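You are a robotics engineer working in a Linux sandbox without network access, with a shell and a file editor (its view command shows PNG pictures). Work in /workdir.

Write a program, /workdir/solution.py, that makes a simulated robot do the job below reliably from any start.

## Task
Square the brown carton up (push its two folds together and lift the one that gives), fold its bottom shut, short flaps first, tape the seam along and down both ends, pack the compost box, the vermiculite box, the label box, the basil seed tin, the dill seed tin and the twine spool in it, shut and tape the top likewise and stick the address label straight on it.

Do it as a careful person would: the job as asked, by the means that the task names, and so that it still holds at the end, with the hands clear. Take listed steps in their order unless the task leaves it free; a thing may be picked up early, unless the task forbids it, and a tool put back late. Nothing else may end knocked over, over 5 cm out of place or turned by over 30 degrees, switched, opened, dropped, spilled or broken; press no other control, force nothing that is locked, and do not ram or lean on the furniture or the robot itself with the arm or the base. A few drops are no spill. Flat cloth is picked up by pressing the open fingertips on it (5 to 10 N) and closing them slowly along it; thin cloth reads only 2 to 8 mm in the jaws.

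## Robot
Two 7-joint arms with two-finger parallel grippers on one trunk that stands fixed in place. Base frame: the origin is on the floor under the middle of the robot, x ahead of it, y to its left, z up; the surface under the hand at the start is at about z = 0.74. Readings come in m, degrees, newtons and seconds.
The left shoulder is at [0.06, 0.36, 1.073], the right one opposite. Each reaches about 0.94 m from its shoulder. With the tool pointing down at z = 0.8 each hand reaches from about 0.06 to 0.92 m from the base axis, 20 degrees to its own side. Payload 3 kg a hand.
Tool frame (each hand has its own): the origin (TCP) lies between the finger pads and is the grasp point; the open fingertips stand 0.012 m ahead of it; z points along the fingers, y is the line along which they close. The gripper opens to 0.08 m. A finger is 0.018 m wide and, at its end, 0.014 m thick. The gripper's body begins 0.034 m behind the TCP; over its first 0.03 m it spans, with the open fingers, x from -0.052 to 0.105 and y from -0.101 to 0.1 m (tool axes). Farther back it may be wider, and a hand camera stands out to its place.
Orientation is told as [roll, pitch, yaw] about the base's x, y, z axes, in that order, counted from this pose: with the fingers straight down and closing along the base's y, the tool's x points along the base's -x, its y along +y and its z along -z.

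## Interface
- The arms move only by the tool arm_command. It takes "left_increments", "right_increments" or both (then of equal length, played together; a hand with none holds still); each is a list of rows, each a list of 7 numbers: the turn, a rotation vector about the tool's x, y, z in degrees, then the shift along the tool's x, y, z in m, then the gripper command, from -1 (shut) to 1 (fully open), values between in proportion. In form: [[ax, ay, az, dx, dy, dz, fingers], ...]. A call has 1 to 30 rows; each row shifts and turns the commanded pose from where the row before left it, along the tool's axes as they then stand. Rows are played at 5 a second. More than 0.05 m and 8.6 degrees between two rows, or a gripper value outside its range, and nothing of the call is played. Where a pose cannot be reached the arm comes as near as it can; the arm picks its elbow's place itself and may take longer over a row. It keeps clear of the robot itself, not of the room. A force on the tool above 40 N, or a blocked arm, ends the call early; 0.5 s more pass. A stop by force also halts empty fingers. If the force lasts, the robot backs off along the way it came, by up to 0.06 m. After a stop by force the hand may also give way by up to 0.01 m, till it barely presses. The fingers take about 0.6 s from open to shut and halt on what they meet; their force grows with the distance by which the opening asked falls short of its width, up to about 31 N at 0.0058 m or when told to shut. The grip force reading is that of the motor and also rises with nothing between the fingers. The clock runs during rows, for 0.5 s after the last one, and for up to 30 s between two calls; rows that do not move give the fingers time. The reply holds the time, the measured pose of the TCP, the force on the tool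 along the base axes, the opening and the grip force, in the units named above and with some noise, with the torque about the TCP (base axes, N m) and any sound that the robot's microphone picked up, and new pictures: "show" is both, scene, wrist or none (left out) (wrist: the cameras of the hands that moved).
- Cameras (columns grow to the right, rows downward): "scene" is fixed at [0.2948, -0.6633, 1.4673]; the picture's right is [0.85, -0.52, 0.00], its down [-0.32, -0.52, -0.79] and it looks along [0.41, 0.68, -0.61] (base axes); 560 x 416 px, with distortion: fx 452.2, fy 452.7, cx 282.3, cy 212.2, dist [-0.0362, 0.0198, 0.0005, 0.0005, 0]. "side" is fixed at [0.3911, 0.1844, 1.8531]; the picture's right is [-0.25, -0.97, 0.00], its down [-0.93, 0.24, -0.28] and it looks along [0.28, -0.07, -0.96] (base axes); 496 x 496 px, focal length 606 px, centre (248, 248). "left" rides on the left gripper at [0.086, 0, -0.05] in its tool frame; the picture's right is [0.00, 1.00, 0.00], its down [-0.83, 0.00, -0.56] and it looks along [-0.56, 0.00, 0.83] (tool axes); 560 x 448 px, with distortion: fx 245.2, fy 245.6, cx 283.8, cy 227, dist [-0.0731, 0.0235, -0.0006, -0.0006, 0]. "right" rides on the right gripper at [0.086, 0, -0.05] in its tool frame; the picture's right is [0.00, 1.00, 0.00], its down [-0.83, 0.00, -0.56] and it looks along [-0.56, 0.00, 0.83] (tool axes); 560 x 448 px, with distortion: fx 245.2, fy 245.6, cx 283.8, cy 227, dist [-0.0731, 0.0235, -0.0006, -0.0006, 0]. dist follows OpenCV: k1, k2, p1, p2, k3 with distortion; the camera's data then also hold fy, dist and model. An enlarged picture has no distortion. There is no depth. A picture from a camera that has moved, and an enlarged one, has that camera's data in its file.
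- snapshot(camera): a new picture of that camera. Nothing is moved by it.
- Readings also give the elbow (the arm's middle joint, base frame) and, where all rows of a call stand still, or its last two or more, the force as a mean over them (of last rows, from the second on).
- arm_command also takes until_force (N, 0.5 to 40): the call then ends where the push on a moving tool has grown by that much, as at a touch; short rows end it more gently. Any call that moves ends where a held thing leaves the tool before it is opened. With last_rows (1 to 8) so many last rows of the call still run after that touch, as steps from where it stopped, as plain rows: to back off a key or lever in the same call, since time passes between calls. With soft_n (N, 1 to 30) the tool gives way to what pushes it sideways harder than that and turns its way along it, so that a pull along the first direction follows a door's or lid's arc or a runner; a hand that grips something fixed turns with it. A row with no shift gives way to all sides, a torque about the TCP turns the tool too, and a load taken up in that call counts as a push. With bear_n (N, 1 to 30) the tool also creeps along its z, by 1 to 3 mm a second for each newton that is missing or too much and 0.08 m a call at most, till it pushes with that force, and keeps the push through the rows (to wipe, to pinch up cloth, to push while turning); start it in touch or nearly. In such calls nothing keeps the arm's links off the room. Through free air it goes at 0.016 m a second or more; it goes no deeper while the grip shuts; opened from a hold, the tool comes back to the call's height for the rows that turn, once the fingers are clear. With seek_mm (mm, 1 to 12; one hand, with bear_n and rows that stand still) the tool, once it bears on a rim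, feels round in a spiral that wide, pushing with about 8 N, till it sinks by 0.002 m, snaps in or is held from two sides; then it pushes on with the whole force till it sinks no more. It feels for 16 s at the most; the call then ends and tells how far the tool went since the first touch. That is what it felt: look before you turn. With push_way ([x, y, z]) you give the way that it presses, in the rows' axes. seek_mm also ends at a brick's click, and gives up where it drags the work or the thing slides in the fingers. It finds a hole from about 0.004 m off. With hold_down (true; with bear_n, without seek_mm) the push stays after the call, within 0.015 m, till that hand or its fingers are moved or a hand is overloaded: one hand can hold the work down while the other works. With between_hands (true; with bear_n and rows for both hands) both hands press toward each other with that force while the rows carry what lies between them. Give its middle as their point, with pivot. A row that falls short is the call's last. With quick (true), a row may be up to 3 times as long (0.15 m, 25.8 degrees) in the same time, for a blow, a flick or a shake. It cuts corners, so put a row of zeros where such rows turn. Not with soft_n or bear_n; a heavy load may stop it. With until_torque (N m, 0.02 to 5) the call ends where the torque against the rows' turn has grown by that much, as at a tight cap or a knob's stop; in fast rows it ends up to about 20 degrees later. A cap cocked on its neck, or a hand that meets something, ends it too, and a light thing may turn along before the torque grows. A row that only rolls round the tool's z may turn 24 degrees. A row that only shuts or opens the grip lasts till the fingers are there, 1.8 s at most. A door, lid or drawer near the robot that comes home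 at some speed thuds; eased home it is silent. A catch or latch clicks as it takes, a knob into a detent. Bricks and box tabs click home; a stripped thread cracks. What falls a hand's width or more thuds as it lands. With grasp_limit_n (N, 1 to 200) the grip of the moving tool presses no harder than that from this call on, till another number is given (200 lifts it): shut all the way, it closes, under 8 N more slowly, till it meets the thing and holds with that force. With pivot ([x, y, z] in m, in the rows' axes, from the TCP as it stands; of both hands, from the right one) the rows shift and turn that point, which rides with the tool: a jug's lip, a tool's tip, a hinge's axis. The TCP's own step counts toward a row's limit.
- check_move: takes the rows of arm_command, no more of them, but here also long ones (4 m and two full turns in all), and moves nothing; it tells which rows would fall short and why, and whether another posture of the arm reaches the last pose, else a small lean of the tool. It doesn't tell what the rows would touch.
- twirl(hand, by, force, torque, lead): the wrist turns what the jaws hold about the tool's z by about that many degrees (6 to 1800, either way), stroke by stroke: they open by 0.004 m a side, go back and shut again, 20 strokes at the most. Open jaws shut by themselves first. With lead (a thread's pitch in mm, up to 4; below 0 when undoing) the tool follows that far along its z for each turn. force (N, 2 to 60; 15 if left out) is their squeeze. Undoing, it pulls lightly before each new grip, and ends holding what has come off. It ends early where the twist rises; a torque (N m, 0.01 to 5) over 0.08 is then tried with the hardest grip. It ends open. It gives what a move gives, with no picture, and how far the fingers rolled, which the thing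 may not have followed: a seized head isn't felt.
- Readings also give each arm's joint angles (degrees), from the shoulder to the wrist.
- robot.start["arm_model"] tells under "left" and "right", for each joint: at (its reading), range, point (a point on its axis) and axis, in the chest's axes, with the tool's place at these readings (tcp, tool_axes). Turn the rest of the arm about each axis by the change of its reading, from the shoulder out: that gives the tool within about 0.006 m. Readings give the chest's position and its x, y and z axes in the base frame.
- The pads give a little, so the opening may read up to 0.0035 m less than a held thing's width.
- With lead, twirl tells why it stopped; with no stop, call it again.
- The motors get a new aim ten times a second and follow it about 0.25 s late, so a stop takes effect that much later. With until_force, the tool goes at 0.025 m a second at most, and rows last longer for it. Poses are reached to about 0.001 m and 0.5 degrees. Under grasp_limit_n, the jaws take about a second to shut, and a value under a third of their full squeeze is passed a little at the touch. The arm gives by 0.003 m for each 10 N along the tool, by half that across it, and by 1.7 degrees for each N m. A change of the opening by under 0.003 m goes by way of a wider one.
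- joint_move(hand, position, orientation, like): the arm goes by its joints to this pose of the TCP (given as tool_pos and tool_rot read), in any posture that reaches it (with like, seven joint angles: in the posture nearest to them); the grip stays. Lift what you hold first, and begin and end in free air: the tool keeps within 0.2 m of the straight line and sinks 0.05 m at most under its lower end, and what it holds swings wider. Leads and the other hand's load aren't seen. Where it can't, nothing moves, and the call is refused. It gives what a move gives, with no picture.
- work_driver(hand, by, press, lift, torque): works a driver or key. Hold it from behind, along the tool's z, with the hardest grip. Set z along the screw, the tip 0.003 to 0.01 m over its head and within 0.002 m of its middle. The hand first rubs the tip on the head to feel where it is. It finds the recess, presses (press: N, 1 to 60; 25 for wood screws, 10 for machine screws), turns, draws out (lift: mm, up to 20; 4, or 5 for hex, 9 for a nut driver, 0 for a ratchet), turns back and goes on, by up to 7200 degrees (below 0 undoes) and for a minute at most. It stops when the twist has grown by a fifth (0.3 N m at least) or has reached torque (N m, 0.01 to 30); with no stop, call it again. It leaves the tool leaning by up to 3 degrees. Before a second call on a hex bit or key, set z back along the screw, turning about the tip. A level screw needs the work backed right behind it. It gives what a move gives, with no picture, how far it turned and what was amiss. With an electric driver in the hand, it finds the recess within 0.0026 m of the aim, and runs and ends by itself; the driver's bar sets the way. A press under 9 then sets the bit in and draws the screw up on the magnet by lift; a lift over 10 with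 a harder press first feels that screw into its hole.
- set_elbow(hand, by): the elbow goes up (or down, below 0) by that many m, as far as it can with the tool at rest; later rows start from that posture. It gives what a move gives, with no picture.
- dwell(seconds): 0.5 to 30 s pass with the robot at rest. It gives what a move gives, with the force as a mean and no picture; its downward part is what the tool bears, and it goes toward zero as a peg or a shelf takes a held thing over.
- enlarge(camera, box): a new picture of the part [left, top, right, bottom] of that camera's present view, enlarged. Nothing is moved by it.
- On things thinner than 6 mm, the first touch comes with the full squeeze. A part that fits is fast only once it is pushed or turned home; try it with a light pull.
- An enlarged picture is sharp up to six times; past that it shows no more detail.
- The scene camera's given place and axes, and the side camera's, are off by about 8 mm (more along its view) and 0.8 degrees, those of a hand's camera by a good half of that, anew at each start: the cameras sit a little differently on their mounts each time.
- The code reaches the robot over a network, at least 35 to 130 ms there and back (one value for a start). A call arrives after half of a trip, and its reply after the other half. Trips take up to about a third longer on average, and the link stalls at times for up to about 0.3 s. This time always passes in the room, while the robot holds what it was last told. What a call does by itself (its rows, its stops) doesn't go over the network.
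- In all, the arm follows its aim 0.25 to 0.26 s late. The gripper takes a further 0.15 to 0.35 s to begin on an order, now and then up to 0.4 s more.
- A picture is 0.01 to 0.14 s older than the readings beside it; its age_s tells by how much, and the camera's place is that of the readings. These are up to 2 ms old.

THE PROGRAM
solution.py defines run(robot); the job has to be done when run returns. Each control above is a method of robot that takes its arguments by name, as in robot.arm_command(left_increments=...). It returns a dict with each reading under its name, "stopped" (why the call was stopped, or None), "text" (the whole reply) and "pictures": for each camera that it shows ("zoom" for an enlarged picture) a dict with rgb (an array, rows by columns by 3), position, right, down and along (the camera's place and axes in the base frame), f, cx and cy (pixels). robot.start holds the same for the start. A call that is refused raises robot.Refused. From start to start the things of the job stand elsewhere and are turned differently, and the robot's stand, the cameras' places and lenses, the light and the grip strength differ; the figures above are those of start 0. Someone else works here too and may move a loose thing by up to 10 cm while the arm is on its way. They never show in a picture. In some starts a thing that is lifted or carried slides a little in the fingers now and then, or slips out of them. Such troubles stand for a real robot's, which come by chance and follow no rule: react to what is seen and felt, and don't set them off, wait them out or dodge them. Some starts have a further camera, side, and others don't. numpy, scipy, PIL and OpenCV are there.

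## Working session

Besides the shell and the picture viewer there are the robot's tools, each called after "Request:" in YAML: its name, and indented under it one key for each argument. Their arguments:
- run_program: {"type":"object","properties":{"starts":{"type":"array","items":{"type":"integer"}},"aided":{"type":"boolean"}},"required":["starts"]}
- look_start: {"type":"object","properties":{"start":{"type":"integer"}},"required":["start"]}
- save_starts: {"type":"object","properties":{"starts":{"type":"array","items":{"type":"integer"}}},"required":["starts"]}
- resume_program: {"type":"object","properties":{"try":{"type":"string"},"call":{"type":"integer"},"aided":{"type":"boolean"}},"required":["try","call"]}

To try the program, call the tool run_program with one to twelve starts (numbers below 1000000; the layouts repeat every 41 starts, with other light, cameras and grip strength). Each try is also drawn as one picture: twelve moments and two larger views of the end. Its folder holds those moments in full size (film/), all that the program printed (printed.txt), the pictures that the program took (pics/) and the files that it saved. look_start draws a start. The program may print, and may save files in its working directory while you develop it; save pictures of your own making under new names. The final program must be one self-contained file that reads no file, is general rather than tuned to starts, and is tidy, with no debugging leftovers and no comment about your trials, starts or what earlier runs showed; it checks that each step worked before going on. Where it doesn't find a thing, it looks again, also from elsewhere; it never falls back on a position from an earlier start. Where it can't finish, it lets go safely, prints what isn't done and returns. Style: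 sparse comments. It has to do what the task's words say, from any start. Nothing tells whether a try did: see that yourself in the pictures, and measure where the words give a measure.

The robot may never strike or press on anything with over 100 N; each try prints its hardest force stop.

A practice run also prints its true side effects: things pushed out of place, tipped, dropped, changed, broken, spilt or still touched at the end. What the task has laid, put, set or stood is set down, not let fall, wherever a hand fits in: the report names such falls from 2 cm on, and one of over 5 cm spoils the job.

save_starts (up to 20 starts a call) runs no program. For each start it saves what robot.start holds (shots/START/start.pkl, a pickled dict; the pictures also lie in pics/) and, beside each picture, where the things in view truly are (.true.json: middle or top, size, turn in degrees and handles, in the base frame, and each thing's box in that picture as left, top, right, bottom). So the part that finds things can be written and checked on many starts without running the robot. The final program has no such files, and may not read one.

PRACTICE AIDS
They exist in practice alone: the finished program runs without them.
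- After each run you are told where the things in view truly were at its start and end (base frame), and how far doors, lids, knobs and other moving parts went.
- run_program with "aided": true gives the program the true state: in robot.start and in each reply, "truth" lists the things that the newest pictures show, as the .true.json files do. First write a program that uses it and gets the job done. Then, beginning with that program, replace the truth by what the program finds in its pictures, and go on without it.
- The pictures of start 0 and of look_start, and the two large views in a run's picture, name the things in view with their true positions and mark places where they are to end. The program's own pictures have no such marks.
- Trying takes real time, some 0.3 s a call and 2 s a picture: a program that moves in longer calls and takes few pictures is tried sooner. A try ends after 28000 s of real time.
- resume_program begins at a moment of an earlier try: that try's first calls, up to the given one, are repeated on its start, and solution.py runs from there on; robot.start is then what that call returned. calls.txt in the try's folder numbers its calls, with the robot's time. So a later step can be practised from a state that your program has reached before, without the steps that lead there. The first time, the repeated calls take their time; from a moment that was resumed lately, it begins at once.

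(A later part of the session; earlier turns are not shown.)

```bash
cd /workdir; wc -l src/*; ls
```

```text
   74 src/a_geom.py
  379 src/b_arm.py
  324 src/c_see.py
  117 src/d_things.py
  126 src/e_plan.py
  909 src/f_job.py
   94 src/z_dev.py
 2023 total
exp.py
lib0.py
log.txt
pics
runs
shots
solution.py
src
start0
tmp
tools
```

```bash
cd /workdir; cat src/a_geom.py src/b_arm.py
```

```text
"""Squares, folds, tapes, packs and labels the brown carton."""
import contextlib
import itertools
import math
import re
from collections import namedtuple

import cv2
import numpy as np
from scipy.ndimage import map_coordinates
from scipy.optimize import least_squares
from scipy.spatial import ConvexHull
from scipy.spatial.transform import Rotation

X, Y, Z = np.eye(3)
HANDS = ('left', 'right')
SIDE = {'left': 1, 'right': -1}
OTHER = {'left': 'right', 'right': 'left'}
TABLE = 0.74


class Failed(Exception):
    pass


def vec(*a):
    return np.array(a, float)


def unit(v):
    v = np.asarray(v, float)
    return v / (np.linalg.norm(v, axis=-1, keepdims=True) + 1e-12)


def dist(a, b=0):
    return float(np.linalg.norm(np.asarray(a) - b))


def cos(a):
    return math.cos(math.radians(a))


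def sin(a):
    return math.sin(math.radians(a))


def heading(a):
    return vec(cos(a), sin(a), 0)


def bearing(v):
    return math.degrees(math.atan2(v[1], v[0]))


def wrap(a, period=360):
    return (a + period / 2) % period - period / 2


def level(p, z):
    return vec(p[0], p[1], z)


def turn(axis, a):
    return Rotation.from_rotvec(unit(axis) * math.radians(a)).as_matrix()


def angle_about(a, b, axis):
    return np.degrees(np.arctan2((np.cross(a, b) * axis).sum(-1), (a * b).sum(-1)))


def frame(z, x):
    z = unit(z)
    x = unit(x - z * (x @ z))
    return np.column_stack([x, np.cross(z, x), z])


# ---------------------------------------------------------------- the arms

DOWN = np.diag([-1.0, 1.0, -1.0])
CHEST = vec(0, 0, 1.073)
SHOULDER = {h: vec(0.06, 0.36 * SIDE[h], 1.073) for h in HANDS}
JOINT_MIN = vec(-164, -99, -164, 6, -164, -33, -209)
JOINT_MAX = vec(164, 99, 164, 174, 164, 179, 119)
CAMERA = vec(0.086, 0, -0.05)
CAMERA_AXES = vec((0, -0.827, -0.5623), (1, 0, 0), (0, -0.5623, 0.827))
TIP = 0.012
OPEN, SHUT = 0.08, 0.0


def leaning(out, angle):
    """Fingers down, the hand leaning toward out, its camera on that side."""
    return frame(-Z * cos(angle) - out * sin(angle), out)


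def home(hand, outward=10, reach=0.55):
    """At the usual reach, the upper arm can stand upright there and turn freely."""
    return level(SHOULDER[hand] + reach * heading(outward * SIDE[hand]), 1.08), leaning(SIDE[hand] * Y, 0)


def inner_tip_at(point, R, gap=None):
    return point - R @ vec(-0.009, 0, TIP), R, gap


def outer_tip_at(point, R, gap=None):
    return point - R @ vec(0.009, 0, TIP), R, gap


def shifted(pose, by):
    return (pose[0] + by, *pose[1:])


def looking(eye, target, right):
    along = unit(target - eye)
    right = unit(right - along * (right @ along))
    u, _, v = np.linalg.svd(np.column_stack([right, np.cross(along, right), along]) @ CAMERA_AXES.T)
    return eye - u @ v @ CAMERA, u @ v


def margins(q):
    margin = np.minimum(q - JOINT_MIN, JOINT_MAX - q)
    margin[:, 3] = np.minimum(margin[:, 3] * 1.5, q[:, 3] - 35)
    return margin.min(1)


def twisted(q):
    return (q[:, 2] / 60) ** 2 + (q[:, 4] / 60) ** 2


def elbow_out(q):
    return twisted(q) + np.maximum(0, 40 + q[:, 1] * np.sin(np.radians(q[:, 0])))


def wrist_over(q):
    return ((q[:, 4] + 120) / 8) ** 2


def postures(hand, p, R):
    """Joint angles that reach a pose, one set for each step of the last joint, with their margins to the limits."""
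    m = -SIDE[hand]
    q7 = np.arange(-205, 118, 3.0)
    c, s = np.cos(np.radians(m * q7))[:, None], np.sin(np.radians(m * q7))[:, None]
    x, y, z = R.T
    axis6, offset6 = s * x + c * y, s * y - c * x
    wrist = p - 0.207 * z - 0.088 * offset6 - SHOULDER[hand]
    d, e = np.linalg.norm(wrist, axis=-1), unit(wrist)
    upper, fore = math.hypot(0.316, 0.0825), math.hypot(0.384, 0.0825)
    found = []
    with np.errstate(invalid='ignore'):
        at_wrist = np.arccos((fore ** 2 + d * d - upper ** 2) / (2 * fore * d)) + math.atan(0.0825 / 0.384)
        at_shoulder = np.arccos((upper ** 2 + d * d - fore ** 2) / (2 * upper * d)) + math.atan(0.0825 / 0.316)
        ez, ex = e @ z, (e * offset6).sum(-1)
        for branch in (1, -1):
            bend = (np.arctan2(ex, ez) + branch * np.arccos(np.cos(at_wrist) / np.hypot(ez, ex)))[:, None]
            axis5 = np.cos(bend) * z + np.sin(bend) * offset6
            up = -unit(axis5 - e * (axis5 * e).sum(-1, keepdims=True))
            axis3 = np.cos(at_shoulder)[:, None] * e + np.sin(at_shoulder)[:, None] * up
            axis4 = np.cross(up, e)
            q1, q2 = np.degrees(np.arctan2(axis3[:, 1], axis3[:, 0])), np.degrees(np.arccos(axis3[:, 2]))
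            q3, q6 = angle_about(unit(np.cross(Z, axis3)), axis4, axis3), angle_about(axis5, z, axis6)
            rest = [angle_about(axis3, axis5, axis4), m * angle_about(axis4, axis6, axis5), (q6 + 90) % 360 - 90, q7]
            found += [np.stack([m * q1, q2, m * q3, *rest], -1),
                      np.stack([m * (q1 % 360 - 180), -q2, m * (q3 % 360 - 180), *rest], -1)]
    q = np.vstack(found)
    q = q[margins(q) > 0]
    return q, margins(q)


def natural(hand, p, R):
    """The least twisted posture at a pose, and its margin."""
    q, margin = postures(hand, p, R)
    if not len(q):
        return None, -1
    i = np.argmin((20 / (margin + 2)) ** 2 + twisted(q))
    return q[i], margin[i]


def between(poses, step=0.03, sweep=6):
    out = [poses[0][:2]]
    for (p, R, *_), (q, Q, *_) in zip(poses, poses[1:]):
        spin = Rotation.from_matrix(Q @ R.T).as_rotvec()
        n = max(1, math.ceil(max(dist(p, q) / step, math.degrees(dist(spin)) / sweep) - 1e-6))
        out += [(p + (q - p) * t, Rotation.from_rotvec(spin * t).as_matrix() @ R) for t in np.arange(1, n + 1) / n]
    return out


def kinematics(model, q):
    """The tool's places, axes and Jacobians at many postures."""
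    R, t, points, axes = np.tile(np.eye(3), (len(q), 1, 1)), CHEST, [], []
    for angle, at, point, axis in zip(q.T, model['at'], np.array(model['point']), unit(model['axis'])):
        points.append(R @ point + t)
        axes.append(R @ axis)
        R = R @ Rotation.from_rotvec(np.outer(np.radians(angle - at), axis)).as_matrix()
        t = points[-1] - R @ point
    tcp = R @ model['tcp'] + t
    return tcp, R @ np.transpose(model['tool_axes']), np.dstack([np.cross(axes, tcp - points), axes]).transpose(1, 2, 0)


def followed(model, q, poses):
    """The arm follows poses with the least joint motion: where that takes these postures, and their least margins."""
    least = np.full(len(q), 90.0)
    for p, R, *_ in poses:
        for _ in range(2):
            tcp, axes, jacobian = kinematics(model, q)
            miss = np.c_[p - tcp, Rotation.from_matrix(R @ axes.transpose(0, 2, 1)).as_rotvec()]
            q = q + np.degrees(np.linalg.pinv(jacobian) @ miss[..., None])[..., 0]
        least = np.minimum(least, margins(q))
    return q, least


def route(model, hand, start, approach, work, bias):
    """The cost and the chain of postures to one that gets through the work; the bias adds to the last posture's cost."""
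    q, cost, history = np.array([start], float), np.zeros(1), []
    for p, R in approach:
        before, (q, margin) = q, postures(hand, p, R)
        if not len(q):
            return np.inf, None
        jump = np.abs(q[:, None] - before).max(-1)
        total = cost + (jump / 15) ** 2 + (jump / 25) ** 6
        cost = total.min(1) + 0.3 * (20 / (margin + 2)) ** 2
        history.append((q, total.argmin(1)))
    kept = np.where(np.abs(q[:, None] - q).max(-1) < 10, followed(model, q, work)[1], np.inf).min(1)
    cost += 4 * (20 / (np.maximum(kept, 0) + 2)) ** 2 - np.minimum(kept, 0) + 5 * bias(q)
    i, chain = cost.argmin(), []
    for q, back in history[::-1]:
        chain.insert(0, q[i])
        i = back[i]
    return cost.min(), chain


def swing(start, goal, turns=0):
    """Poses on a straight way to the goal, and how far they twist about the fingers."""
    (p0, R0), (p, R) = start[:2], goal[:2]
    axis = np.cross(R0[:, 2], R[:, 2])
    tip = math.degrees(math.atan2(dist(axis), R0[:, 2] @ R[:, 2]))
    twist = angle_about(turn(axis, tip) @ R0[:, 0], R[:, 0], R[:, 2]) + 360 * turns
    n = max(1, math.ceil(max(dist(p, p0) / 0.045, math.hypot(twist, tip) / 7.9)))
    way = [(p0 + (p - p0) * t, turn(axis, tip * t) @ R0 @ turn(Z, twist * t)) for t in np.arange(1, n + 1) / n]
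    way[0] += tuple(goal[2:])
    return way, twist


def windings(hand, q, way):
    """The way with the shortest twists and, if that nears the last joint's end, with a turn more on its highest leg."""
    legs = list(zip(way, way[1:]))
    twists = [swing(*leg)[1] for leg in legs]
    sweep = wrap(bearing(way[-1][0] - SHOULDER[hand]) - bearing(way[0][0] - SHOULDER[hand]))
    roll = q[6] + q[4] * cos(q[5]) - SIDE[hand] * (sweep + sum(twists)) + 45
    free = max(range(len(legs)), key=lambda i: (abs(twists[i]) > 25, min(p[0][2] for p in legs[i])))
    return [[pose for i, leg in enumerate(legs) for pose in swing(*leg, turns * (i == free))[0]]
            for turns in [0] + [np.sign(roll) * SIDE[hand]] * int(abs(roll) > 145)]


class Arms:
    """Moves the hands through poses (place, axes and, if it is to change, the opening) in the base frame."""

    def __init__(self, robot):
        self.robot, self.last, self.models = robot, robot.start, robot.start['arm_model']
        self.mount = {h: np.zeros(9) for h in HANDS}
        self.opening = {h: OPEN for h in HANDS}
        self.aim, self.bearing = {}, {}
        self.heard = ''
        for hand in HANDS:
            self.resync(hand)

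    def place(self, hand):
        return vec(*self.last[hand + '_tool_pos']) - self.mount[hand][6:]

    def axes(self, hand):
        return Rotation.from_euler('xyz', self.last[hand + '_tool_rot'], degrees=True).as_matrix() @ DOWN

    def force(self, hand):
        return vec(*self.last[hand + '_contact_force'])

    def gap(self, hand):
        return self.last[hand + '_finger_gap']

    def joints(self, hand):
        return vec(*self.last[hand + '_joint angles'])

    def resync(self, hand):
        R = self.axes(hand)
        push = R.T @ self.force(hand)
        give = R @ (push * (0.00015, 0.00015, 0.0003)) if dist(push) > 2.5 else 0
        self.aim[hand] = (self.place(hand) - give, R)

    def by(self, hand, *shifts):
        return [shifted(self.aim[hand], s) for s in shifts]

    def rows(self, hand, goal, n):
        p, R = self.aim[hand]
        if len(goal) > 2 and goal[2] is not None:
            self.opening[hand] = goal[2]
        spin = Rotation.from_matrix(R.T @ goal[1]).as_rotvec() / n
        out = []
        for _ in range(n):
            out.append([*np.degrees(spin), *(R.T @ (goal[0] - p) / n), min(1, self.opening[hand] / 0.04 - 1)])
            R = R @ Rotation.from_rotvec(spin).as_matrix()
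        self.aim[hand] = goal[:2]
        return [[float(x) for x in row] for row in out]

    def go(self, ways, step=0.046, sweep=8.1, hold=0, jolts=1, **options):
        """Plays the hands' lists of poses side by side; tells whether an asked-for touch ended it."""
        rows, legs = {h: [] for h in ways}, []
        for i in range(max(map(len, ways.values()))):
            goals = {h: way[min(i, len(way) - 1)] for h, way in ways.items()}
            n = max(len(between([self.aim[h], goal], step, sweep)) - 1 for h, goal in goals.items())
            for h, goal in goals.items():
                rows[h] += self.rows(h, goal, n)
            legs += [i] * n
        for h in ways:
            self.bearing.pop(h, None)
            rows[h] += [[0.0] * 6 + rows[h][-1][6:]] * hold
        self.heard, stopped = '', None
        for i in range(0, max(map(len, rows.values())), 30):
            self.last = self.robot.arm_command(**{h + '_increments': r[i:i + 30] for h, r in rows.items()}, **options)
            self.heard += self.last['text']
            stopped = self.last['stopped']
            if stopped:
                break
        for h in ways:
            if stopped or 'bear_n' in options or dist(self.place(h), self.aim[h][0]) > 0.004 + 0.0004 * dist(self.force(h)):
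                self.resync(h)
        jolt = bool(stopped) and 'passed its limit' in stopped
        if not stopped or 'as was asked' in stopped or jolt and 'until_force' in options:
            return bool(stopped)
        if not (jolt and jolts):
            raise Failed(stopped.split(';')[0])
        for h, force in list(self.bearing.items()):
            self.resync(h)
            self.bear_down(h, force)
        row = re.search(r'row (\d+)', stopped)
        leg = legs[min(i + (int(row[1]) if row else 30), len(legs)) - 1]
        return self.go({h: way[min(leg, len(way) - 1):] for h, way in ways.items()}, step, sweep, hold, jolts - 1, **options)

    def move(self, hand, *poses, **options):
        return self.go({hand: list(poses)}, **options)

    def shift(self, hand, *shifts, **options):
        return self.go({hand: self.by(hand, *shifts)}, **options)

    def grip(self, hand, opening, hold=4):
        self.move(hand, (*self.aim[hand], opening), hold=hold)

    def press(self, hand, pose, force, hold, **options):
        """Goes to the pose while bearing straight down with the force."""
        self.move(hand, pose, hold=hold, bear_n=force, push_way=(self.aim[hand][1].T @ -Z).tolist(), **options)

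    def bear_down(self, hand, force):
        """Leaves the hand pushing down until it is moved again."""
        self.press(hand, self.aim[hand], force, 8, hold_down=True)
        self.bearing[hand] = force

    def touch(self, hand, pose, way, force, step=0.003):
        """Feels along the way for what is expected at the pose; tells how far beyond it that lay (inf: nowhere)."""
        beyond = -np.inf
        for _ in range(4):
            if not self.move(hand, shifted(pose, way), step=step, until_force=force):
                return np.inf
            before, beyond = beyond, (self.place(hand) - pose[0]) @ unit(way)
            if beyond > -0.004 or beyond - before < 0.0015:
                break
        return beyond

    def wait(self, seconds):
        self.last = self.robot.dwell(seconds=seconds)

    def arrived(self, hand, pose, slack=0.008):
        return (dist(self.place(hand), pose[0]) < slack
                and Rotation.from_matrix(self.axes(hand).T @ pose[1]).magnitude() < 7.5 * slack)

    def steer(self, hand, way, work=(), bias=twisted):
        """Follows the way by short joint moves, ending in a posture that suits the work."""
        model, start, reached, routes = self.models[hand], self.aim[hand], 0, []
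        for winding in windings(hand, self.joints(hand), [start] + way):
            approach = [start] * 5 + between([start] + winding) + [way[-1][:2]] * 3
            routes.append((*route(model, hand, self.joints(hand), approach, between(way[-1:] + list(work)), bias), approach))
        _, chain, approach = min(routes, key=lambda r: r[0])
        if not chain:
            raise Failed(f'the {hand} arm cannot reach there')
        for k, pose in enumerate(approach):
            if k + 1 < len(approach):
                straight = kinematics(model, np.linspace(self.joints(hand), chain[k + 1], 5))[0]
                aside = np.linalg.norm(straight[:, None] - [a[0] for a in approach[reached:k + 2]], axis=-1).min(1).max()
                if aside < 0.03 and np.abs(chain[k + 1] - self.joints(hand)).max() < 55:
                    continue
            if self.joint_move(hand, pose, chain[k]):
                reached = k
        if not self.arrived(hand, way[-1]):
            self.move(hand, *approach[reached:], hold=1)
        if not self.arrived(hand, way[-1]):
            raise Failed(f'the {hand} arm did not get into its posture')
        self.aim[hand] = way[-1][:2]

    def fly(self, ways, work=None, hold=0):
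        """Moves through free air; by the joints where the arm would meet a limit on the way or in the work after it."""
        work, easy = work or {}, {}
        for h, way in ways.items():
            for winding in windings(h, self.joints(h), [self.aim[h]] + way):
                q, least = followed(self.models[h], self.joints(h)[None], winding)
                later = followed(self.models[h], q, between(way[-1:] + work.get(h, [])))[1]
                if least[0] > 1 and later[0] > (7 if h in work else 4):
                    easy.setdefault(h, winding)
        if easy:
            self.go(easy, hold=hold)
        for h in sorted(ways, key=lambda h: h in easy):
            if h not in easy:
                self.steer(h, ways[h], work.get(h, ()))
            elif not self.arrived(h, ways[h][-1]):
                self.steer(h, ways[h][-1:], work.get(h, ()))
            if ways[h][-1][2:] not in ((), (None,), (self.opening[h],)):
                self.grip(h, ways[h][-1][2], 2)

    def travel(self, goals, height, work=None, hold=0):
        """Flies to the goals, crossing the table at the given height."""
        def aloft(hand, p, R):
            out = level(p - SHOULDER[hand], 0)
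            least = 0.36 + max(0, 0.2 * R[:, 2] @ unit(out))
            return p if p[2] >= height else level(SHOULDER[hand] + unit(out) * np.clip(dist(out), least, 0.64), height)

        ways = {}
        for h, goal in goals.items():
            p, R = self.aim[h]
            ways[h] = [(p + min(0.06, max(0, height - p[2])) * Z, R), (aloft(h, p, R), R)] if p[2] < height - 0.01 else []
            ways[h] += [(aloft(h, *goal[:2]), *goal[1:]), goal] if goal[0][2] < height else [goal]
        self.fly(ways, work, hold)

    def joint_move(self, hand, pose, posture):
        self.bearing.pop(hand, None)
        angles = Rotation.from_matrix(pose[1] @ DOWN.T).as_euler('xyz', degrees=True)
        try:
            self.last = self.robot.joint_move(hand=hand, position=(pose[0] + self.mount[hand][6:]).tolist(),
                                              orientation=angles.tolist(), like=posture.tolist())
        except self.robot.Refused:
            return False
        self.resync(hand)
        if self.last['stopped']:
            raise Failed(self.last['stopped'].split(';')[0])
        return True

    def unwind(self, hand, outward):
        """Straightens an arm that is at home."""
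        pose, posture = home(hand, outward), vec(-outward, 0, 0, 117, 0, 63, -90 - outward)
        if abs(self.joints(hand)[1]) > 25:
            self.last = self.robot.set_elbow(hand=hand, by=0.4)
            self.resync(hand)
        if np.abs(self.joints(hand) - posture).max() > 12:
            self.joint_move(hand, shifted(pose, 0.04 * Z), posture)

    def untwist(self, hand):
        """An arm's posture drifts as it works; tells whether it could be set right on the spot."""
        q, posture = self.joints(hand), natural(hand, *self.aim[hand])[0]
        off = np.inf if posture is None else np.abs(q - posture).max()
        return off < 12 or off < 75 and self.joint_move(hand, self.aim[hand], posture)
```

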